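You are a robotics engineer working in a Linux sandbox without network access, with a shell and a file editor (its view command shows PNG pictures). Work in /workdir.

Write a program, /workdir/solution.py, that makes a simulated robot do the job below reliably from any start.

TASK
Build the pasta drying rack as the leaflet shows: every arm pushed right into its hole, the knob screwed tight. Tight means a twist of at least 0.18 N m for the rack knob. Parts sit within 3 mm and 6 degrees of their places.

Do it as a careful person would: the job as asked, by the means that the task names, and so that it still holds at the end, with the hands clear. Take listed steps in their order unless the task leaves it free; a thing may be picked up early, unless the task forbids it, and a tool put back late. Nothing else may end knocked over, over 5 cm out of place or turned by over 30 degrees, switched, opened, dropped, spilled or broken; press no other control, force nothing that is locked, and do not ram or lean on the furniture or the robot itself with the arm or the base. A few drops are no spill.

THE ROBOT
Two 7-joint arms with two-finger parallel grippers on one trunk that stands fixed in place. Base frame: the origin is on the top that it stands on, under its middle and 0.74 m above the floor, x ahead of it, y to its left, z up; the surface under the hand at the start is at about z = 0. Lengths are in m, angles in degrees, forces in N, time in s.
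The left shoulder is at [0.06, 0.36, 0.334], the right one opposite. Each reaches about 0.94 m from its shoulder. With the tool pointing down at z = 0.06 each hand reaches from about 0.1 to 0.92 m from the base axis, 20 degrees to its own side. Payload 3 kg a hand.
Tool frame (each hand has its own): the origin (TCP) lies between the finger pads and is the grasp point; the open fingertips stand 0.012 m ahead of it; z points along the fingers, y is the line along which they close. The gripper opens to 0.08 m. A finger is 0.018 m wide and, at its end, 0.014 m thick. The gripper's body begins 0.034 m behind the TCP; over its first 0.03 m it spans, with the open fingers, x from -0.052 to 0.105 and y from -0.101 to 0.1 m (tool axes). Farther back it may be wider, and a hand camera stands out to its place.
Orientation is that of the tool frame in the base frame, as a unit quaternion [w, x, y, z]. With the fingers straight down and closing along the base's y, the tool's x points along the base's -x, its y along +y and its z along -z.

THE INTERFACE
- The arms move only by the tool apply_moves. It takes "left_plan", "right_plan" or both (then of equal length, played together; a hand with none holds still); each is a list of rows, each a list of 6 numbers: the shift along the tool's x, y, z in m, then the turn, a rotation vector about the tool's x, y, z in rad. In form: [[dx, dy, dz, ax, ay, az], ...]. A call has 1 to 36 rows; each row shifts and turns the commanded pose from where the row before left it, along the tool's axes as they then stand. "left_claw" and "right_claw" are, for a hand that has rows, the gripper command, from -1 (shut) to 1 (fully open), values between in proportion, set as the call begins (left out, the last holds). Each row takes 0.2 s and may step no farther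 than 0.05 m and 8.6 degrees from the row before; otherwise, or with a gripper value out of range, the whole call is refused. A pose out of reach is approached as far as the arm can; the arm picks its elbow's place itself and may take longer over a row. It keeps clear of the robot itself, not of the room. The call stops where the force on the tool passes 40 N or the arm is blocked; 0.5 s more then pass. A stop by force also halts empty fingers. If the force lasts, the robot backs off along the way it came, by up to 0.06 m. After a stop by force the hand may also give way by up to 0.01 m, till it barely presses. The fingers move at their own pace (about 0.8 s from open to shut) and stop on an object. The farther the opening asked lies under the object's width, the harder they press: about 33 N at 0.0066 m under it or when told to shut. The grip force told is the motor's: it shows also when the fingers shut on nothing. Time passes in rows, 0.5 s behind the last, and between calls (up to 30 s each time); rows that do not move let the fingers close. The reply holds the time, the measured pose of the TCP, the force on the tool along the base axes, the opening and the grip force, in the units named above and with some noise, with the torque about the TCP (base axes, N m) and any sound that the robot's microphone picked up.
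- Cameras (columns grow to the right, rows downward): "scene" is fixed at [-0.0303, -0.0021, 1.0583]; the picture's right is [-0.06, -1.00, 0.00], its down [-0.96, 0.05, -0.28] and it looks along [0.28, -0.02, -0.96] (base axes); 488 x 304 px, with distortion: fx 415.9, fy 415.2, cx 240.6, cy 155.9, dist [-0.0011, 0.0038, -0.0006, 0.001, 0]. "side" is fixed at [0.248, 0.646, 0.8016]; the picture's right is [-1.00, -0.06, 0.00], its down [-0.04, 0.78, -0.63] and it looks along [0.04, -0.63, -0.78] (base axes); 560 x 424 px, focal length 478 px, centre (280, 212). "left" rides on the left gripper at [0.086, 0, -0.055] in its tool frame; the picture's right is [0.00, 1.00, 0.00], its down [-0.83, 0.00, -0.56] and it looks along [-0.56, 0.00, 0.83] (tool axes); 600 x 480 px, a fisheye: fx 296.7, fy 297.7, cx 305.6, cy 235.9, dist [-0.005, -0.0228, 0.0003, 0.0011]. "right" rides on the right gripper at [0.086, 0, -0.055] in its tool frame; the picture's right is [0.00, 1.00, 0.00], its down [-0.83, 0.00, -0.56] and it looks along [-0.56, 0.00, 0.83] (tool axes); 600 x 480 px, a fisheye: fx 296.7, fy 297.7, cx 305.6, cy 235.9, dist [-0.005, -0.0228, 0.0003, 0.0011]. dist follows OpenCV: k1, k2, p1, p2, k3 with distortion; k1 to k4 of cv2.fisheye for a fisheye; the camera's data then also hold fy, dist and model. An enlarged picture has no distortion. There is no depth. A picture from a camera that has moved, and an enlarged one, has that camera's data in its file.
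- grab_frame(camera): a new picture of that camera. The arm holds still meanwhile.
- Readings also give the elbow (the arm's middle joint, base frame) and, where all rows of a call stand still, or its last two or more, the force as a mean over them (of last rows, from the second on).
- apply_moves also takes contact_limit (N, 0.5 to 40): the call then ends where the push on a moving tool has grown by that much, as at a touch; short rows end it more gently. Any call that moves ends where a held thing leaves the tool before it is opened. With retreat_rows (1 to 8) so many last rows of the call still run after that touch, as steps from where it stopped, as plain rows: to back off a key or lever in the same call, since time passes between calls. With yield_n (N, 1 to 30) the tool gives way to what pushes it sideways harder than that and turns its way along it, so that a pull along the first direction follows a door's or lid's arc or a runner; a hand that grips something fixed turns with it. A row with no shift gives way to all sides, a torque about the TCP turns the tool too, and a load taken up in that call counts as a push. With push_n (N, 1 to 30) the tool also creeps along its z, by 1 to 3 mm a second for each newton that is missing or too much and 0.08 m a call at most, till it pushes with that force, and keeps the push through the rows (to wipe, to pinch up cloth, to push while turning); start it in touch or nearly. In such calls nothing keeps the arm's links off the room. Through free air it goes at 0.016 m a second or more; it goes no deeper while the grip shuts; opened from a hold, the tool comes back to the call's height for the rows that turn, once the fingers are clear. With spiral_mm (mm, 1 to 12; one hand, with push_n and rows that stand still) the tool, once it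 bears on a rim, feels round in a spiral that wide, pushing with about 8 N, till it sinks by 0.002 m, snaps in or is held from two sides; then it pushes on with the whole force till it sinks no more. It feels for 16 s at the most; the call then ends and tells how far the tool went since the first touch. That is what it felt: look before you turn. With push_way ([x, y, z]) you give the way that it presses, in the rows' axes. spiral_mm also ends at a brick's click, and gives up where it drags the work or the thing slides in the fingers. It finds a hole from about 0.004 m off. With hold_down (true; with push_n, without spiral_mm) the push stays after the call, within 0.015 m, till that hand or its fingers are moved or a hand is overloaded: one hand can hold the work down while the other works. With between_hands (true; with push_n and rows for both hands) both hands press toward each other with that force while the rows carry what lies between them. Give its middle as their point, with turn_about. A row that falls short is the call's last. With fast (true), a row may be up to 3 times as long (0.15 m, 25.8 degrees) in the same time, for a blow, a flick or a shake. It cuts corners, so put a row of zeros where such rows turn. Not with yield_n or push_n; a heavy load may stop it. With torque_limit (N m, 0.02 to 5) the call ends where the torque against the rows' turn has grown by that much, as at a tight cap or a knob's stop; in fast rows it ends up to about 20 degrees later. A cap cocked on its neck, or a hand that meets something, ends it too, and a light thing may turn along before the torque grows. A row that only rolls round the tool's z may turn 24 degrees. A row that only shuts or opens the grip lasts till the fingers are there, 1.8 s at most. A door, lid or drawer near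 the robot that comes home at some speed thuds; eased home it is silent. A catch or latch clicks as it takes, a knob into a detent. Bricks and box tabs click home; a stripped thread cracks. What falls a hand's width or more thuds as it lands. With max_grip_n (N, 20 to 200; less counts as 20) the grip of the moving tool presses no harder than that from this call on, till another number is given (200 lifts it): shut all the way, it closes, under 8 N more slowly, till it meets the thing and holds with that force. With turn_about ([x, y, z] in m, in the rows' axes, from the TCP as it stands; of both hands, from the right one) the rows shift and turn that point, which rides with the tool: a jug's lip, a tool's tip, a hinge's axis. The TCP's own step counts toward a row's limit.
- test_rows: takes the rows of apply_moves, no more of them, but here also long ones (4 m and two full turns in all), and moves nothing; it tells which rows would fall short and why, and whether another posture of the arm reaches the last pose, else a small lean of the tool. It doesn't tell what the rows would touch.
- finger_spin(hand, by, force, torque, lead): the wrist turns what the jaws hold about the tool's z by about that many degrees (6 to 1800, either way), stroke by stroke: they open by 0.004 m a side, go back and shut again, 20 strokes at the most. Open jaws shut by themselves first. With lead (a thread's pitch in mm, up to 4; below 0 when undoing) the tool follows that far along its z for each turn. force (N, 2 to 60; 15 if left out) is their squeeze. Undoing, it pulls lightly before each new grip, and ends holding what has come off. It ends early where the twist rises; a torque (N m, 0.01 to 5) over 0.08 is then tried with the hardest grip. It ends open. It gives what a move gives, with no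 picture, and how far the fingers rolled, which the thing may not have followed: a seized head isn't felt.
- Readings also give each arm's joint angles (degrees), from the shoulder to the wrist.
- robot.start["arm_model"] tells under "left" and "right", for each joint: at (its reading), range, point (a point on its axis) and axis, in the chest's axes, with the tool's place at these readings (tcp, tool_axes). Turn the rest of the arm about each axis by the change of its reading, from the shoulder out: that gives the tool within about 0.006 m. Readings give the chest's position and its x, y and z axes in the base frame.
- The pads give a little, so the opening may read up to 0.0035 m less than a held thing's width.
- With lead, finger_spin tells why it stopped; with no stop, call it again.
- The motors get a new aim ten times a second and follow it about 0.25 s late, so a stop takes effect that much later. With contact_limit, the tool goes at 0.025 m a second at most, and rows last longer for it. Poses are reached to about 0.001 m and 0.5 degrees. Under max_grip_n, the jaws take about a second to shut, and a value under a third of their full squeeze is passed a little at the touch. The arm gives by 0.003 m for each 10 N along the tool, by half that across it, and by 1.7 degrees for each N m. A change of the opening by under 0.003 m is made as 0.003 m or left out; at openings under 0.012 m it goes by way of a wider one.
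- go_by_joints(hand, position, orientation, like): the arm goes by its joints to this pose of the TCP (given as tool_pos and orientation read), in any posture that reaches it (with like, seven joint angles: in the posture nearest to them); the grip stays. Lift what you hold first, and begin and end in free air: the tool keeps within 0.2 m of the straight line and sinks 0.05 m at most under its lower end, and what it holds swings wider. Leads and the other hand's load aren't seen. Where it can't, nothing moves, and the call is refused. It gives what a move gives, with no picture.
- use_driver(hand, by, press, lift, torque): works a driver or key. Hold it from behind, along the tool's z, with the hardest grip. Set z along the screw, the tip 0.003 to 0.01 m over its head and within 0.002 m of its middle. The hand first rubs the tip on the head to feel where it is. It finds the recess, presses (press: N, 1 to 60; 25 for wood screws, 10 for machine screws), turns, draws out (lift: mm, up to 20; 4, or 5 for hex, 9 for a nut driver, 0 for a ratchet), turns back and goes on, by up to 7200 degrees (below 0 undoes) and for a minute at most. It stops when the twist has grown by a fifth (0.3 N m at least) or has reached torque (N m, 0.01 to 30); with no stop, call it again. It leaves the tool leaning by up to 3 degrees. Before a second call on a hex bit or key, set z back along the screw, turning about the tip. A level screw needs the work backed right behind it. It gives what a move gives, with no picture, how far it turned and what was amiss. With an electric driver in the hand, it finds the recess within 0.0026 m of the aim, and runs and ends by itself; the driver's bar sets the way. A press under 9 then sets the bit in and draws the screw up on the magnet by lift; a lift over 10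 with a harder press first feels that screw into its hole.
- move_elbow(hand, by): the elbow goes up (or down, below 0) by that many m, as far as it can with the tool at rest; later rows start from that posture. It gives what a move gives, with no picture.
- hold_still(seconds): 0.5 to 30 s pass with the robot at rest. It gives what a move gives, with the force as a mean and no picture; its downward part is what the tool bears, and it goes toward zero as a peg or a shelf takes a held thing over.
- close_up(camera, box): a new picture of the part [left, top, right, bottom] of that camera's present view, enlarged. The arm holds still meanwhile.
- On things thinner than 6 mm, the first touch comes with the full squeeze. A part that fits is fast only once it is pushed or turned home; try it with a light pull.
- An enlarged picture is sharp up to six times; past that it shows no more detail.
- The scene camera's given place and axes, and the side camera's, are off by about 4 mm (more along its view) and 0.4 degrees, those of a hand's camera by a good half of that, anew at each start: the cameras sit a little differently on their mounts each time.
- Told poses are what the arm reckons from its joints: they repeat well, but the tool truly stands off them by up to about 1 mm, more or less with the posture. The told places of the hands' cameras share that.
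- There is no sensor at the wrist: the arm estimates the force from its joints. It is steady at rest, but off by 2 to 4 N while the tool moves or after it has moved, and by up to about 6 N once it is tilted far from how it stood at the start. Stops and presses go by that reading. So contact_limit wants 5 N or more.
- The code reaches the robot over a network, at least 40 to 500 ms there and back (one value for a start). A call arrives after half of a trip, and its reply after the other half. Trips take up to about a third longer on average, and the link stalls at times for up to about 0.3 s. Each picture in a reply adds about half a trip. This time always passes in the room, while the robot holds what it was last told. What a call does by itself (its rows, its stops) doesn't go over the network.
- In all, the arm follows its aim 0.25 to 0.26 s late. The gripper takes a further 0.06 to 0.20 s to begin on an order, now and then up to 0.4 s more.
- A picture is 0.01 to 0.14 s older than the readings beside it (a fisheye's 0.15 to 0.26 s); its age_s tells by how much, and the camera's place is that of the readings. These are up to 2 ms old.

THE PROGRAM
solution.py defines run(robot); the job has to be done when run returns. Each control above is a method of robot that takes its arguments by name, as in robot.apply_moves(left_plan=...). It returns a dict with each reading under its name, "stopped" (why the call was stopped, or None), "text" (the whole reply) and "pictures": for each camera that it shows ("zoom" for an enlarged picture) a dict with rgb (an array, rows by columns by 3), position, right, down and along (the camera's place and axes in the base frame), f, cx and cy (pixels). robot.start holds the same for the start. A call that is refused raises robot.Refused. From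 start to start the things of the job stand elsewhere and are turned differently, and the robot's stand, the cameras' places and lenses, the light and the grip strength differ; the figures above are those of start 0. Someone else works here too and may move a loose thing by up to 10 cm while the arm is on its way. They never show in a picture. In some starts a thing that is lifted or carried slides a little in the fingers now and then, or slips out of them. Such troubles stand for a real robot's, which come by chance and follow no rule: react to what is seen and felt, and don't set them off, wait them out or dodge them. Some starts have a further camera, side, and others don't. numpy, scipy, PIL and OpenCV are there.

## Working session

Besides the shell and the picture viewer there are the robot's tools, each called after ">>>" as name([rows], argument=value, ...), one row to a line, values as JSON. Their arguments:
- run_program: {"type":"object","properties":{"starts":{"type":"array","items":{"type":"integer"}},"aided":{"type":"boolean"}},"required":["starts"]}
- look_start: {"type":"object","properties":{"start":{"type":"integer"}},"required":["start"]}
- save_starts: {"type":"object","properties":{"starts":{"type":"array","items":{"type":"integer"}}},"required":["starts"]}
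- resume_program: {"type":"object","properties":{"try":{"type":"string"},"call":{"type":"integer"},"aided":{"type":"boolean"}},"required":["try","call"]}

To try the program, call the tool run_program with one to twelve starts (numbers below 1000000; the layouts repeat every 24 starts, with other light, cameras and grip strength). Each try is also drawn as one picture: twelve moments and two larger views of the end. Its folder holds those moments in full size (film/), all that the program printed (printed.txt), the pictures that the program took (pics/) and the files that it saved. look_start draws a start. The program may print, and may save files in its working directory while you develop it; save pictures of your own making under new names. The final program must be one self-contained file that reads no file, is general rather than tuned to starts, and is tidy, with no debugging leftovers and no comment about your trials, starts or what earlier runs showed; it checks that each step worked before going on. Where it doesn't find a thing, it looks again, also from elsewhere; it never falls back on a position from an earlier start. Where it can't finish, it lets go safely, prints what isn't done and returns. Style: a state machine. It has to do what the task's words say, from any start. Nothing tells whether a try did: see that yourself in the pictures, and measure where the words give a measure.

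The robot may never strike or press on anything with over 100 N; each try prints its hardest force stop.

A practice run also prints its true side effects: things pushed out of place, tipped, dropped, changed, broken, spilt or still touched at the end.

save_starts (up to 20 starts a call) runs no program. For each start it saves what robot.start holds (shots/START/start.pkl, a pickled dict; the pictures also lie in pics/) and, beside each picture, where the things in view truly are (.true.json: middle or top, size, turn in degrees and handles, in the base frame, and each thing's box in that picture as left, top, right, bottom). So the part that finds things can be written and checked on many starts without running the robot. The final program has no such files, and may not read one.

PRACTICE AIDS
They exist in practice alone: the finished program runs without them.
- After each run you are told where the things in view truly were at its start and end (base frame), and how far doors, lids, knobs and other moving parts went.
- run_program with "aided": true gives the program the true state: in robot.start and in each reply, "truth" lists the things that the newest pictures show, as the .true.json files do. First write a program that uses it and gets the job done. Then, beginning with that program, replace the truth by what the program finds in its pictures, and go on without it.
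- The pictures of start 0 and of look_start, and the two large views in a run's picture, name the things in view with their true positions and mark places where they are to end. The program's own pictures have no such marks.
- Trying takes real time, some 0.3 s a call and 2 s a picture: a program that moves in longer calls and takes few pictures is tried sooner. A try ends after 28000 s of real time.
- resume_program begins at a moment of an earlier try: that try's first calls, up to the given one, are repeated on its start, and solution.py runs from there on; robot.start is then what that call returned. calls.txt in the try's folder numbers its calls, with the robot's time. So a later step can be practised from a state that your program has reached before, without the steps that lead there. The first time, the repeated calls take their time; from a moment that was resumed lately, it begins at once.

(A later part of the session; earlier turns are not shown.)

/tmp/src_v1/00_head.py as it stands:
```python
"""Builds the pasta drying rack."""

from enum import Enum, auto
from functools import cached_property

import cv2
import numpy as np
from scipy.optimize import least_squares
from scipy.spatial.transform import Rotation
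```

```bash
cut('54_bench.py','        self.room, self.rack, self.parts = room','        self.grid =','''        self.room, self.rack, self.parts = room, Rack(None), []
''')
cut('54_bench.py','        rack = rack or self.rack','        return sum((part','''        solids = self.room.solids + (rack or self.rack).solids(bare, leave_out)
''')
cut('54_bench.py','    def missing(self','    def note(self','''    def missing(self):
        """The kinds of part of which fewer are known than the rack still needs."""
        return [kind for kind, count in Counter(self.rack.needs()).items() if len(self.loose(kind)) < count]

''')
sub('52_plan.py','def plan(hand, arm, obstacles, ways, rng, posture=None):','def plan(hand, arm, obstacles, ways, costs, rng, posture):')
sub('52_plan.py','''if it can go any; near the given posture if there is one."""''','''if it can go any, near the given posture."""''')
sub('52_plan.py','''    R, points = np.array([way.goal.R for way in ways]), np.array([way.points() for way in ways])
    cost = np.array([way.cost for way in ways])
''','''    R, points, cost = np.array([way.goal.R for way in ways]), np.array([way.points() for way in ways]), np.array(costs)
''')
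sub('52_plan.py','''            if posture is not None:
                score -= 0.03''','''            score -= 0.03''')
cut('52_plan.py','def end_grip','def side_grip','''def end_grip(kind, spin, lean):
    """Where a round part sits in the tool when it is taken from its top, the tool leaning from its axis."""
    height = kind.grip_height if abs(lean) < np.pi / 2 else -0.004
    return pointing_down(height * UP, spin, lean).inverse()


''')
cut('52_plan.py','def arm_grasps','def sight','''def turning_grasps(part, lean):
    """Ways to take a part that is on its side or its head, the tool leaning so far from its axis."""
    upward = Part(part.kind, Pose(part.pose.p, axes(part.pose.z, UP + 0.01 * heading(0))))
    ways = [grasp(upward, end_grip(part.kind, spin, lean)) for spin in np.arange(24) * np.pi / 12]
    return [way for way in ways if abs(way.goal.y[2]) < 0.2 and way.goal.z[2] < -0.5]


def arm_grasps(part, grips):
    """Ways to take a lying arm, from either end, with each (grip, cost); off the ground, with the fingertips."""
    shallower = 0.0035 * (part.pose.p[2] < 0.019) * UP
    return [grasp(Part(ARM, Pose(part.pose.p, axes(end * part.pose.z, UP))), grip.shifted(shallower), cost)
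            for end in (-1, 1) for grip, cost in grips]


def arm_grips(shifts, leans):
    return [(side_grip(shift, np.radians(lean)), 8 * abs(shift) + 0.012 * abs(lean)) for shift in shifts for lean in leans]


ARM_GRIPS = arm_grips((0, -0.018, 0.018), (0, -20, 20))
AWKWARD_ARM_GRIPS = arm_grips((0, -0.03, 0.03, -0.055, 0.055), (0, 20, -20, -35, -50))


def settings(held, spot):
    """Ways to put the held part down on a spot: upright or nearly so, but flat if it is an arm or is held head down."""
    wanted, ways = np.pi / 2 * (held.kind is ARM or held.pose.z[2] > 0), []
    spheres = load_spheres(held.kind, held.pose)
    for lean in np.radians(np.arange(-50, 31, 5)):
        tool = pointing_down(spot, 0, lean)
        miss = abs(Part(held.kind, tool * held.pose).tilt - wanted)
        if miss < 0.4:
            lowest = (tool(spheres[:, :3])[:, 2] - spheres[:, 3]).min()
            tool = tool.shifted((0.005 - lowest) * UP - flat(tool.R @ held.pose.p))
            goals = [tool.turned(spin * UP, spot) for spin in np.arange(12) * np.pi / 6]
            ways += [Way(goal, [-0.075 * goal.z], finger_spheres(held.kind.opening), 3 * miss) for goal in goals]
    return ways


''')
sub('52_plan.py','''def threadings(''','''def pushings(arm):
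    """Ways to push an arm to this pose, with the side of the shut fingers on its end."""
    ways = []
    for lean in np.radians([0, 20, 40]):
        for side in (0, np.pi):
            goal = pointing_down(arm(ARM.half * UP), bearing(-arm.z) + side, lean * np.cos(side))
            goal = goal * Pose((0.009 * np.cos(side), 0, -0.005 - 0.007 * lean))
            before = (HOLE_DEPTH + 0.002) * arm.z
            ways.append(Way(goal, [before - 0.06 * goal.z, before], finger_spheres(0), lean / 2))
    return ways


def threadings(''')
open('/workdir/src/52_plan.py','a').write('''

def arm_views(rack, holes, aside):
    """Ways to look down on the arms of these holes, best from outside them or so far aside from there."""
    middle = np.mean([rack.arm(hole).p for hole in holes], axis=0)
    inward = bearing(rack.pose.p - middle) + aside
    return [Way(pointing_down(flat(middle) + SAFE_HEIGHT * UP, inward + turn), [], finger_spheres(0.08), abs(turn) / 2)
            for turn in np.radians([0, -30, 30, -60, 60, -90, 90])]
''')
sub('48_find.py','''

def kind_by_colour''','''# How they may lie after a fall.
ODD_RESTS = [
    (WHITE, leaning(0.017, np.pi, 1), (0.004, 0.004, 0.005, 0.15, 0.15, 0), 3),
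    (WHITE, leaning(0.022, 0.4, 8), (0.004, 0.004, 0.006, 0.15, 0.15, 0), 3),
    (WHITE, leaning(0.031, np.pi / 2, 24), (0.005, 0.005, 0.005, 0.1, 0.1, 0), 3),
    (SPACER, leaning(0.018, np.pi / 2, 12, np.pi), (0.005, 0.005, 0.005, 0.15, 0.15, 0), 5),
    (KNOB, leaning(0.021, np.pi, 1), (0.004, 0.004, 0.005, 0.1, 0.1, 0), 3),
    (KNOB, leaning(0.019, np.pi / 2, 24), (0.005, 0.005, 0.005, 0.15, 0.15, 0), 5),
    (ARM, [Pose(0.011 * UP, pose.R) for pose in USUAL_RESTS[-1][1]], (0.009, 0.007, 0.009, 0.04, 0.1, 0), 12),
]


def kind_by_colour''')
cut('70_choose.py','    def clearing(self','    def arming(self','''    def next_errand(self):
        """The next step of the leaflet, or a part that has to be moved first."""
        rack = self.bench.rack
        if errand := self.clearing():
            return errand
        return self.arming() if rack.open_holes() else self.stacking(self.bench.loose(STACK[rack.height])[0], rack)

    def clearing(self):
        """The errand that moves a part from where it could hardly be taken when its turn comes, if there is one."""
        rack = self.bench.rack
        for level in range(rack.height, len(STACK)):
            kind = STACK[level]
            part = self.bench.loose(kind)[STACK[rack.height:level].count(kind)]
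            if part.tilt > UPRIGHT:
                return self.turning(part)
            later = 1 if part.handy else worth(self.stacking(part, rack.before(level)))
            if later < 0.2:
                now = self.worker.plan_either(round_grasps(part, LEANS), self.bench.solids(leave_out=part))
                if worth(now) > later + 0.3:
                    return Errand(part, now, State.SET_DOWN, now.score)
            part.handy = True
        return None

    def turning(self, part):
        """The errand that turns a fallen part by a quarter, from its head onto its side or from there onto its foot."""
        errands, solids = [], self.bench.solids(leave_out=part)
        for lean in np.radians([40, 50, 60, 70] if part.tilt < np.pi - UPRIGHT else [130, 140, 150]):
            for sign in (-1, 1):
                take = self.worker.plan_either(turning_grasps(part, sign * lean), solids)
                put = take and self.setting_down(take.hand, Part(part.kind, take.way.grip))
                if put:
                    errands.append(Errand(part, take, State.SET_DOWN, take.score + put.score))
        return best(errands)

    def setting_down(self, hand, held):
        """The reach that puts a held part on a bare spot where it is easily taken, even beside the finished rack."""
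        bench, rack, kind = self.bench, self.bench.rack.before(len(STACK) - 1), held.kind
        spots = bench.free_spots(max(kind.radius, kind.half) + 0.014)
        solids = sum((arm.foot for arm in self.worker.body.arms.values()), bench.solids(rack))
        span = np.linalg.norm(spots - flat(self.worker.body.arms[hand].shoulder), axis=1)
        merit = 3 * np.minimum(solids.distance(spots + 0.17 * UP), 0.14) - np.abs(span - 0.45) / 3
        reach = None
        for spot in spots[np.argsort(-merit)[:40:5]]:
            reach = best([reach, self.worker.plan(hand, settings(held, spot), bench.solids(rack))])
            if worth(reach) > 0.2:
                break
        return reach

''')
sub('70_choose.py','''                break
        return found''','''                break
        return found or self.freeing()

    def freeing(self):
        """The errand that takes an arm, by whatever grip will do, to where it can be taken properly."""
        for part in self.bench.loose(ARM):
            if take := self.worker.plan_either(arm_grasps(part, AWKWARD_ARM_GRIPS), self.bench.solids(leave_out=part)):
                return Errand(part, take, State.SET_DOWN, take.score)
        return None''')
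P
python3 - <<'P'
s=open('/workdir/dev/hook.py').read()
import re
a=s.index("_wrap(Job, 'enter'"); b=s.index("_wrap(Worker, 'travel'")
s=s[:a]+"""_wrap(Job, 'enter', lambda j, a, out: _say('  enter', out, 'F', j.worker.force.tolist()))
_wrap(Gauge, 'arm', lambda g, a, out: _say('  arm', a[0], out, 'PROUD' if a[0] in g.rack.proud else ''))
_wrap(Worker, 'press', lambda w, a, out: _say('  pressed', w.force.tolist(), round((w.tool.p - a[0].p) @ a[1] * 1000, 1)))
_wrap(Worker, 'take', lambda w, a, out: _say('  shut', w.body.opening(w.hand)))
"""+s[b:]
s=s.replace("j.body.rest()","j.body.reading = j.body.robot.hold_still(seconds=0.5)")
s=s.replace("""    who = f.f_code.co_name
""","""    if f.f_code.co_name in ('fit', 'fit_stand', '<listcomp>'): f = f.f_back
    who = f.f_code.co_name
""")
open('/workdir/dev/hook.py','w').write(s)
P
dev/build.sh dev/hook.py && python3 -m pyflakes solution.py 2>&1 | head; ls dev
```

```text
python3.13: No module named pyflakes
build.sh
dims.py
ed.py
fitvis.py
free.py
hook.py
layout.py
lib0.py
m0.png
m1.png
mod.py
mont.py
resume.sh
show.py
svy.py
t_cal.py
t_cap.py
t_gbj.py
t_park.py
t_roll.py
t_scale.py
t_spi.py
t_survey.py
t_trk.py
tile.py
truth.py
v.png
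v2.png
vis.py
```

```bash
cd /workdir && wc -l src/*.py && cat src/00_head.py src/05_const.py src/10_geom.py src/20_arm.py
```

```text
    12 src/00_head.py
    14 src/05_const.py
    99 src/10_geom.py
   127 src/20_arm.py
   124 src/30_space.py
   109 src/40_camera.py
   124 src/42_shape.py
   132 src/44_fit.py
   121 src/46_kit.py
   160 src/48_find.py
   108 src/50_body.py
   193 src/52_plan.py
    55 src/54_bench.py
   201 src/60_worker.py
   116 src/65_gauge.py
   142 src/70_choose.py
   344 src/90_job.py
  2181 total
"""Builds the pasta drying rack."""

from collections import Counter
from contextlib import suppress
from enum import Enum, auto
from functools import cached_property
from itertools import chain

import cv2
import numpy as np
from scipy.optimize import least_squares
from scipy.spatial.transform import Rotation
# Sizes of the kit's parts, in m.
BASE_RADIUS, BASE_HEIGHT, SEAT_HEIGHT = 0.0849, 0.021, 0.15
POST_SIDE, POST_BEVEL, POST_TOP, STUD_TOP, STUD_PITCH = 0.01, 0.0004, 0.2692, 0.281, 0.00125
HUB_RADIUS, HUB_HEIGHT, HUB_SQUARE, HOLE_RIM, HOLE_DEPTH = 0.029, 0.026, 0.0106, 0.0069, 0.018
SPACER_RADIUS, SPACER_HEIGHT, SPACER_BORE = 0.015, 0.022, 0.0075
DOWEL_RADIUS, DOWEL_LENGTH, DROOP = 0.006, 0.15, np.radians(2)
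KNOB_RADIUS, KNOB_HEIGHT = 0.017, 0.034
LEAFLET_HEIGHT = 0.27

SAFE_HEIGHT = 0.36  # of the tool, over all that stands on the table
UPRIGHT = 0.6  # the greatest tilt, in rad, of a part that still stands on its foot
MOST_PLAY = 0.0025  # by which an arm may stand out of its seat
KNOB_TORQUE = 0.27  # N m: tight with a margin
PATIENCE = 10  # setbacks at one step before the job is given up
# ---------------------------------------------------------------- geometry

UP = np.array([0.0, 0.0, 1.0])
HANDS = ("left", "right")


def other_hand(hand):
    return HANDS[1 - HANDS.index(hand)]


def unit(v):
    v = np.asarray(v, float)
    return v / np.linalg.norm(v, axis=-1, keepdims=True)


def rot(vector):
    """Rotation matrix of a rotation vector."""
    return Rotation.from_rotvec(vector).as_matrix()


def rotvec(matrix):
    return Rotation.from_matrix(matrix).as_rotvec()


def heading(angle):
    """Level unit vector at this angle from the base's x."""
    return np.array([np.cos(angle), np.sin(angle), 0.0])


def bearing(v):
    return float(np.arctan2(v[1], v[0]))


def wrap(angle, period=2 * np.pi):
    return (angle + period / 2) % period - period / 2


def between(a, b):
    """Angle between two directions."""
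    return float(np.arccos(np.clip(unit(a) @ unit(b), -1, 1)))


def flat(v):
    return np.array([v[0], v[1], 0.0])


def axes(z, x):
    """Right-handed axes with this z, and with x as near to the given one as can be."""
    z = unit(z)
    x = unit(x - (x @ z) * z)
    return np.column_stack([x, np.cross(z, x), z])


def ball(centre, radius):
    """Points that span a ball."""
    return centre + radius * np.vstack([np.eye(3), -np.eye(3)])


class Pose:
    """A rigid frame: origin p and axes R."""

    def __init__(self, p=(0, 0, 0), R=None):
        self.p = np.array(p, float)
        self.R = np.eye(3) if R is None else np.array(R, float)

    x = property(lambda self: self.R[:, 0])
    y = property(lambda self: self.R[:, 1])
    z = property(lambda self: self.R[:, 2])

    def __mul__(self, other):
        return Pose(self.p + self.R @ other.p, self.R @ other.R)

    def __call__(self, points):
        return self.p + np.asarray(points, float) @ self.R.T

    def inverse(self):
        return Pose(-self.R.T @ self.p, self.R.T)

    def shifted(self, by):
        return Pose(self.p + by, self.R)

    def turned(self, vector, about=None):
        """This frame turned by a rotation vector (outer axes) about a point."""
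        turn = rot(vector)
        about = self.p if about is None else about
        return Pose(about + turn @ (self.p - about), turn @ self.R)

    def toward(self, other, share):
        return Pose(self.p + share * (other.p - self.p), rot(share * rotvec(other.R @ self.R.T)) @ self.R)

    def gap(self, other):
        """Distance and angle to another frame."""
        return np.linalg.norm(other.p - self.p), np.linalg.norm(rotvec(self.R.T @ other.R))


def pointing_down(position, facing, lean=0.0):
    """Tool pose whose camera looks toward the bearing 'facing'; lean tips the fingers that way."""
    ahead = heading(facing)
    return Pose(position, axes(np.sin(lean) * ahead - np.cos(lean) * UP, -np.cos(lean) * ahead - np.sin(lean) * UP))
# ---------------------------------------------------------------- arm model


def _hand_spheres():
    """Spheres (x, y, z, radius) round the gripper's body, its camera and the last link, in the tool frame."""
    out = [(0, y, z, 0.028) for y in np.linspace(-0.077, 0.077, 7) for z in (-0.058, -0.085)]
    out += [(0, y, -0.107, 0.02) for y in (-0.085, -0.055, 0.055, 0.085)]
    out += [(-0.035, 0, z, 0.024) for z in (-0.054, -0.07)]
    out += [(0.09, 0, -0.064, 0.022), (0.062, 0, -0.076, 0.012), (0.04, 0, -0.085, 0.012)]
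    out += [(0, 0, z, 0.047) for z in (-0.125, -0.155)]
    out += [(0.048 * a, 0.048 * b, -0.13, 0.028) for a in (-1, 1) for b in (-1, 1)]
    return np.array(out)


def finger_spheres(opening):
    w = opening / 2
    return np.array([(x, s * (w + y), z, r) for s in (-1, 1) for x in (-0.003, 0.003)
                     for y, z, r in ((0.007, 0.004, 0.008), (0.012, -0.008, 0.008), (0.019, -0.023, 0.01))])


class ArmModel:
    """Forward and inverse kinematics of one arm, and spheres that cover its links."""

    def __init__(self, data, chest):
        self.at = np.radians(data["at"])
        self.low, self.high = np.radians(data["range"]).T
        self.points = chest(data["point"])
        self.axes = unit(np.array(data["axis"]) @ chest.R.T)
        tool = chest.R @ np.array(data["tool_axes"]).T
        self.tool = Pose(chest(data["tcp"]), axes(tool[:, 2], tool[:, 0]))
        self.shoulder = self.points[1]
        self.cross = np.array([np.cross(np.eye(3), a) for a in self.axes])
        self.easy = np.radians([0, -20, 0, 135, 0, 60, 0])
        self._cover_links()

    def _cover_links(self):
        shoulder, upper, elbow, wrist = self.points[1:5]
        a2, a4 = self.axes[[1, 3]]
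        a6 = -np.sign(shoulder[1]) * self.axes[5]
        fore = self.axes[4] * np.sign(self.axes[4] @ (wrist - elbow))
        foot = flat(shoulder)
        links = [
            [(foot + (-x, 0, 0.03), r) for x, r in ((0.0, 0.078), (0.06, 0.1))] + [(foot + 0.08 * UP, 0.07)]
            + [(foot + z * UP, 0.062) for z in (0.12, 0.16, 0.2, 0.25)],
            [(shoulder + s * a2, 0.066) for s in (-0.066, 0, 0.066)],
            [(shoulder + t * (upper - shoulder), 0.064) for t in (0.25, 0.45)],
            [(shoulder + t * (upper - shoulder), 0.064) for t in (0.62, 0.8)]
            + [(elbow + s * a4, 0.064) for s in (-0.05, 0.05)],
            [(wrist - t * fore, 0.064) for t in (0.32, 0.26)],
            [(wrist - 0.2 * fore, 0.06), (wrist - 0.18 * fore + 0.05 * a6, 0.05), (wrist + 0.072 * a6, 0.058)]
            + [(wrist - t * fore + 0.085 * a6, 0.04) for t in (0.06, 0.115)],
            [(wrist, 0.058)] + [(self.tool((0, 0, z)), 0.054) for z in (-0.2, -0.25)],
        ]
        self.link = np.array([i for i, spheres in enumerate(links) for _ in spheres])
        self.centres = np.array([c for spheres in links for c, _ in spheres])
        self.radii = np.array([r for spheres in links for _, r in spheres])
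        self.hand = _hand_spheres()
        self.foot = Obstacles(rods=[(c, c, r) for c, r in links[0] + [(shoulder, 0.07)]])

    def frames(self, q):
        """Turn and shift of each link (the foot first) from the model's own posture, for rows of joint angles."""
        q = np.atleast_2d(q) - self.at
        R = np.empty((len(q), 8, 3, 3))
        t = np.zeros((len(q), 8, 3))
        R[:, 0] = np.eye(3)
        for i, K in enumerate(self.cross):
            turn = np.eye(3) + np.sin(q[:, i, None, None]) * K + (1 - np.cos(q[:, i, None, None])) * (K @ K)
            R[:, i + 1] = R[:, i] @ turn
            t[:, i + 1] = t[:, i] + (R[:, i] - R[:, i + 1]) @ self.points[i]
        return R, t

    def forward(self, q):
        R, t = self.frames(q)
        return Pose(t[0, 7] + R[0, 7] @ self.tool.p, R[0, 7] @ self.tool.R)

    def spheres(self, q, extra):
        """Centres and radii of the links' spheres, the hand's, and the extra ones given in the tool frame."""
        R, t = self.frames(q)
        riding = np.vstack([self.hand, extra])
        links = np.einsum("nkij,kj->nki", R[:, self.link], self.centres) + t[:, self.link]
        hand = self.tool(riding[:, :3]) @ R[:, 7].transpose(0, 2, 1) + t[:, 7, None]
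        return np.concatenate([links, hand], 1), np.concatenate([self.radii, riding[:, 3]])

    def solve(self, pose, seeds, rounds=40):
        """Joint angles that reach the pose from each seed by least motion, and which of them got there."""
        q = np.atleast_2d(seeds).copy()
        low, high = self.low + 0.03, self.high - 0.03
        for _ in range(rounds):
            R, t = self.frames(q)
            tcp = t[:, 7] + R[:, 7] @ self.tool.p
            error = np.hstack([pose.p - tcp, 0.25 * rotvec(pose.R @ (R[:, 7] @ self.tool.R).transpose(0, 2, 1))])
            size = np.linalg.norm(error, axis=1)
            if size.max() < 1e-4:
                break
            spin = np.einsum("nkij,kj->nki", R[:, :7], self.axes)
            lever = tcp[:, None] - np.einsum("nkij,kj->nki", R[:, :7], self.points) - t[:, :7]
            J = np.concatenate([np.cross(spin, lever), 0.25 * spin], 2)
            error *= np.minimum(1, 0.1 / (size + 1e-9))[:, None]
            for _ in range(2):
                step = (J @ np.linalg.solve(J.transpose(0, 2, 1) @ J + 2e-4 * np.eye(6), error[..., None]))[..., 0]
                J[((q <= low) & (step < 0)) | ((q >= high) & (step > 0))] = 0
            q = np.clip(q + step, low, high)
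        return q, size < 5e-4

    def seeds(self, points, rng):
        """For each point, a random posture that is turned roughly toward it."""
        q = self.easy + rng.normal(size=(len(points), 7)) * [0.5, 0.4, 0.6, 0.2, 0.6, 0.3, 0]
        away = points - self.shoulder
        q[:, 0] += np.arctan2(away[:, 1], away[:, 0]) * self.axes[0, 2] * rng.uniform(0.3, 1, len(q))
        q[:, 6] = rng.uniform(self.low[6], self.high[6], len(q))
        return np.clip(q, self.low + 0.1, self.high - 0.1)

    def follow(self, R, points, seeds):
        """Joint paths (way, step, joint) along rows of points at fixed orientations, and which of them hold."""
        q, reached = self.solve(Pose(points[:, 0], R), seeds)
        path = [q]
        for k in range(1, points.shape[1]):
            q, there = self.solve(Pose(points[:, k], R), q, 6)
            reached &= there & (np.abs(q - path[-1]).max(1) < 0.4)
            path.append(q)
        return np.stack(path, 1), reached

    def strain(self, q):
        """How awkward each posture is: twisted links, a straight wrist, or joints near their limits."""
        slack = np.minimum(q - self.low, self.high - q).min(-1)
        twist = 0.06 * q[..., 2] ** 2 + 0.04 * q[..., 4] ** 2
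        return twist + 1.5 * np.maximum(0.3 - slack, 0) + 0.3 * np.maximum(0.4 - q[..., 5], 0)
```

```bash
cd /workdir && cat src/30_space.py src/40_camera.py
```

```text
# ---------------------------------------------------------------- obstacles and paths


class Obstacles:
    """Solids to keep clear of: rods (capsules), upright drums, boxes and the far sides of planes."""

    def __init__(self, rods=(), drums=(), boxes=(), planes=()):
        self.rods, self.drums, self.boxes, self.planes = list(rods), list(drums), list(boxes), list(planes)

    def __add__(self, other):
        return Obstacles(self.rods + other.rods, self.drums + other.drums,
                         self.boxes + other.boxes, self.planes + other.planes)

    def distance(self, points):
        """Distance from each point to the nearest solid."""
        shape, points = points.shape[:-1], points.reshape(-1, 3)
        best = np.full(len(points), 1.0)
        if self.rods:
            start, end, radius = (np.array(column) for column in zip(*self.rods))
            span = end - start
            length2 = (span ** 2).sum(1) + 1e-12
            ahead = points @ span.T - (start * span).sum(1)
            share = np.clip(ahead / length2, 0, 1)
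            apart2 = (points ** 2).sum(1)[:, None] - 2 * points @ start.T + (start ** 2).sum(1)
            best = (np.sqrt(np.maximum(apart2 - 2 * share * ahead + share ** 2 * length2, 0)) - radius).min(1)
        for pose, radius, half in self.drums:
            local = (points - pose.p) @ pose.R
            best = np.minimum(best, _outside(np.column_stack([np.hypot(*local.T[:2]) - radius, abs(local[:, 2]) - half])))
        for pose, half in self.boxes:
            best = np.minimum(best, _outside(abs((points - pose.p) @ pose.R) - half))
        for normal, level in self.planes:
            best = np.minimum(best, points @ normal - level)
        return best.reshape(shape)

    def blocks(self, points, eye):
        """Which of the points a solid hides from the eye."""
        left = np.linalg.norm(eye - points, axis=1)
        way = (eye - points) / left[:, None]
        gone, hidden = np.full(len(points), 0.002), np.zeros(len(points), bool)
        while (open_ := ~hidden & (gone < left - 0.012)).any():
            gap = self.distance(points[open_] + way[open_] * gone[open_, None])
            hidden[open_] = gap < 0
            gone[open_] += np.maximum(gap, 0.003)
        return hidden


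def _outside(excess):
    return np.linalg.norm(np.maximum(excess, 0), axis=1) + np.minimum(excess.max(1), 0)


# The robot's camera pole: its foot, its clamp, the pole and its head.
POLE = Obstacles(drums=[(Pose(0.03 * UP), 0.052, 0.03)], boxes=[(Pose(0.09 * UP), np.array([0.08, 0.03, 0.04]))],
                 rods=[(0.1 * UP, np.array([-0.16, 0, 0.8]), 0.028), ((-0.12, 0, 0.85), (-0.12, 0, 0.85), 0.09)])


class Space:
    """Tells how freely one arm stands among the obstacles, and finds joint paths through them."""

    LINK_MARGIN, SELF_MARGIN = 0.012, 0.03

    def __init__(self, arm, obstacles, extra=np.zeros((0, 4))):
        self.arm, self.obstacles, self.extra = arm, obstacles, extra
        count = len(arm.link)
        link = np.concatenate([arm.link, np.full(len(arm.hand) + len(extra), 7)])
        self.moving = link > 1
        self.margin = np.where(np.arange(len(link)) < count, self.LINK_MARGIN, 0.0)
        self.pairs = np.nonzero(((link[:, None] >= 5) & (link[None] <= 2))
                                | ((link[:, None] == 7) & (link[None] <= 4)))

    def clearance(self, q):
        """Least gap of each posture to the obstacles and to the arm itself."""
        centres, radii = self.arm.spheres(q, self.extra)
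        outer = self.obstacles.distance(centres[:, self.moving]) - (radii + self.margin)[self.moving]
        a, b = self.pairs
        inner = np.linalg.norm(centres[:, a] - centres[:, b], axis=2) - radii[a] - radii[b]
        return np.minimum(outer.min(1), inner.min(1) - self.SELF_MARGIN)

    def passable(self, a, b, gap):
        """Whether the straight joint move keeps the gap, or near its ends as much as they have."""
        count = int(np.abs(b - a) @ [0.6, 0.6, 0.5, 0.5, 0.3, 0.3, 0.12] / 0.012) + 2
        path = np.linspace(a, b, count)
        clear = self.clearance(path)
        travelled = 0.002 * np.arange(count)
        needed = np.minimum(gap, np.minimum(clear[0] + travelled, clear[-1] + travelled[::-1]) - 0.003)
        return bool((clear >= needed).all())

    def route(self, start, goal, rng, gap=0.02, rounds=150):
        """Postures to pass on the way to the goal (the last of them), or None."""
        if self.passable(start, goal, gap):
            return [goal]
        trees = ([[start]], [[goal]])
        for branches in trees:
            end = branches[0][0]
            here = self.arm.forward(end)
            for height in (0.06, 0.14, max(0.2, SAFE_HEIGHT - here.p[2])):
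                raised, reached = self.arm.solve(here.shifted(height * UP), branches[-1][-1])
                if not reached[0] or not self.passable(branches[-1][-1], raised[0], gap):
                    break
                branches.append(branches[-1] + [raised[0]])
        if self.passable(trees[0][-1][-1], trees[1][-1][-1], gap):
            return self._shortened(trees[0][-1] + trees[1][-1][::-1], gap)
        for k in range(rounds):
            middle = (start + goal) / 2 if k % 3 else self.arm.easy
            samples = np.clip(middle + rng.normal(size=(12, 7)) * 0.25 * (1 + k / 30), self.arm.low + 0.1, self.arm.high - 0.1)
            clear = self.clearance(samples)
            if clear.max() < gap + 0.01:
                continue
            sample, joined = samples[np.argmax(clear)], []
            for branches in trees:
                near = sorted(branches, key=lambda path: np.linalg.norm(path[-1] - sample))[:2]
                path = next((path + [sample] for path in near if self.passable(path[-1], sample, gap)), None)
                if path:
                    branches.append(path)
                    joined.append(path)
            if len(joined) == 2:
                return self._shortened(joined[0] + joined[1][-2::-1], gap)
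        return None

    def _shortened(self, path, gap):
        out, at = [], 0
        while at < len(path) - 1:
            at = next((k for k in range(len(path) - 1, at + 1, -1) if self.passable(path[at], path[k], gap)), at + 1)
            out.append(path[at])
        return out
# ---------------------------------------------------------------- pictures


def smooth(image, sigma):
    return cv2.GaussianBlur(image, (0, 0), sigma)


def sample(image, pixels):
    """The image's values at these (column, row) places; zero outside it."""
    at = np.asarray(pixels, np.float32)
    return cv2.remap(image, at, None, cv2.INTER_LINEAR, borderMode=cv2.BORDER_CONSTANT)


def doubled(normal):
    """A direction as its doubled angle, in which opposite directions are the same."""
    x, y = normal[..., 0], normal[..., 1]
    return np.stack([x * x - y * y, 2 * x * y], -1)


class Edges:
    """The edges of an image, judged by contrast relative to the brightness so that shade matters little."""

    def __init__(self, rgb, sigma=1.2):
        image = smooth(rgb.astype(np.float32), sigma)
        level = smooth(image, 4 * sigma) + 12
        self.dx = cv2.Sobel(image, -1, 1, 0, scale=sigma / 8) / level
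        self.dy = cv2.Sobel(image, -1, 0, 1, scale=sigma / 8) / level
        self.faint = max(0.012, 3 * float(np.median(np.linalg.norm(self.dx[::4, ::4], axis=2))))
        self.blurred = {}

    @cached_property
    def lines(self):
        """Thin edges, as doubled directions of a length that saturates with the contrast."""
        dx, dy = self.dx, self.dy
        tensor = np.dstack([(dx * dx - dy * dy).sum(2), 2 * (dx * dy).sum(2)])
        power = np.linalg.norm(tensor, axis=2)
        angle = np.arctan2(tensor[..., 1], tensor[..., 0]) / 2
        grid = np.dstack(np.meshgrid(np.arange(power.shape[1]), np.arange(power.shape[0])))
        normal = np.dstack([np.cos(angle), np.sin(angle)])
        crest = (power >= sample(power, grid + normal)) & (power > sample(power, grid - normal))
        beside = np.minimum(sample(power, grid + 3 * normal), sample(power, grid - 3 * normal))
        sharp = np.maximum(power - beside, 0) * crest
        return (tensor / (power[..., None] + 1e-12) * (sharp / (sharp + self.faint ** 2))[..., None]).astype(np.float32)

    def field(self, blur):
        """The thin edges spread by a blur, each with a crest of about one."""
        if blur not in self.blurred:
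            self.blurred[blur] = smooth(self.lines, blur) * np.float32(2.5 * blur)
        return self.blurred[blur]

    def support(self, pixels, normals, blur):
        """For each row of outline points, how well edges of their direction lie under each."""
        return np.clip((sample(self.field(blur), pixels) * doubled(normals)).sum(-1), -0.5, 1)

    def nearest(self, pixels, normals, reach):
        """Offset along each normal to the likeliest edge within reach, and that edge's clearness."""
        steps = np.arange(-reach - 1, reach + 1.25, 0.5)
        at = pixels[:, None] + steps[:, None] * normals[:, None]
        dx, dy = sample(self.dx, at), sample(self.dy, at)
        nx, ny = normals[:, 0, None, None], normals[:, 1, None, None]
        across, along = ((dx * nx + dy * ny) ** 2).sum(2), ((dy * nx - dx * ny) ** 2).sum(2)
        power = np.maximum(across - 3 * along, 0)
        before, peak, after = across[:, :-4], across[:, 2:-2], across[:, 4:]
        crest = (peak >= across[:, 1:-3]) & (peak > across[:, 3:-1])
        clear = crest * (power / (power + self.faint ** 2))[:, 2:-2]
        rows, best = np.arange(len(at)), np.argmax(clear / (1 + (steps[2:-2] / reach) ** 2), axis=1)
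        shift = (after - before) / (2 * np.maximum(2 * peak - before - after, 1e-12))
        return steps[2:-2][best] + np.clip(shift[rows, best], -0.5, 0.5), clear[rows, best]


class Picture:
    """A picture with its camera (x right, y down, z along the view) and the solids that may block the view."""

    def __init__(self, data, correction=None, blockers=None):
        self.rgb = data["rgb"]
        self.told = Pose(data["position"], axes(np.array(data["along"]), np.array(data["right"])))
        self.frame = self.told * correction if correction else self.told
        self.focal = np.array([data["f"], data.get("fy", data["f"])])
        self.centre = np.array([data["cx"], data["cy"]]) - 0.5
        self.fisheye = data["dist"] if data.get("model") == "fisheye" else None
        self.size = np.array(self.rgb.shape[1::-1])
        self.blockers = blockers or Obstacles()

    @cached_property
    def edges(self):
        return Edges(self.rgb, 0.8 if self.fisheye is not None else 1.2)

    def project(self, points, frame=None):
        frame = frame or self.frame
        local = (points - frame.p) @ frame.R
        if self.fisheye is None:
            return self.centre + self.focal * local[..., :2] / np.maximum(local[..., 2:], 1e-4)
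        radius = np.linalg.norm(local[..., :2], axis=-1, keepdims=True) + 1e-12
        angle = np.arctan2(radius, local[..., 2:])
        bent = angle * np.polyval([*self.fisheye[::-1], 1], np.minimum(angle, 1.2) ** 2)
        return self.centre + self.focal * local[..., :2] * bent / radius

    def frames(self, points):
        """Which of the points fall inside the picture."""
        pixels = self.project(points)
        inside = ((pixels > 4) & (pixels < self.size - 5)).all(-1)
        return inside & (unit(points - self.frame.p) @ self.frame.z > 0.53)

    def shows(self, points, others=None):
        """Which of the points are inside the picture and not hidden."""
        seen = self.frames(points)
        solids = self.blockers + others if others else self.blockers
        seen[seen] = ~solids.blocks(points[seen], self.frame.p)
        return seen
```

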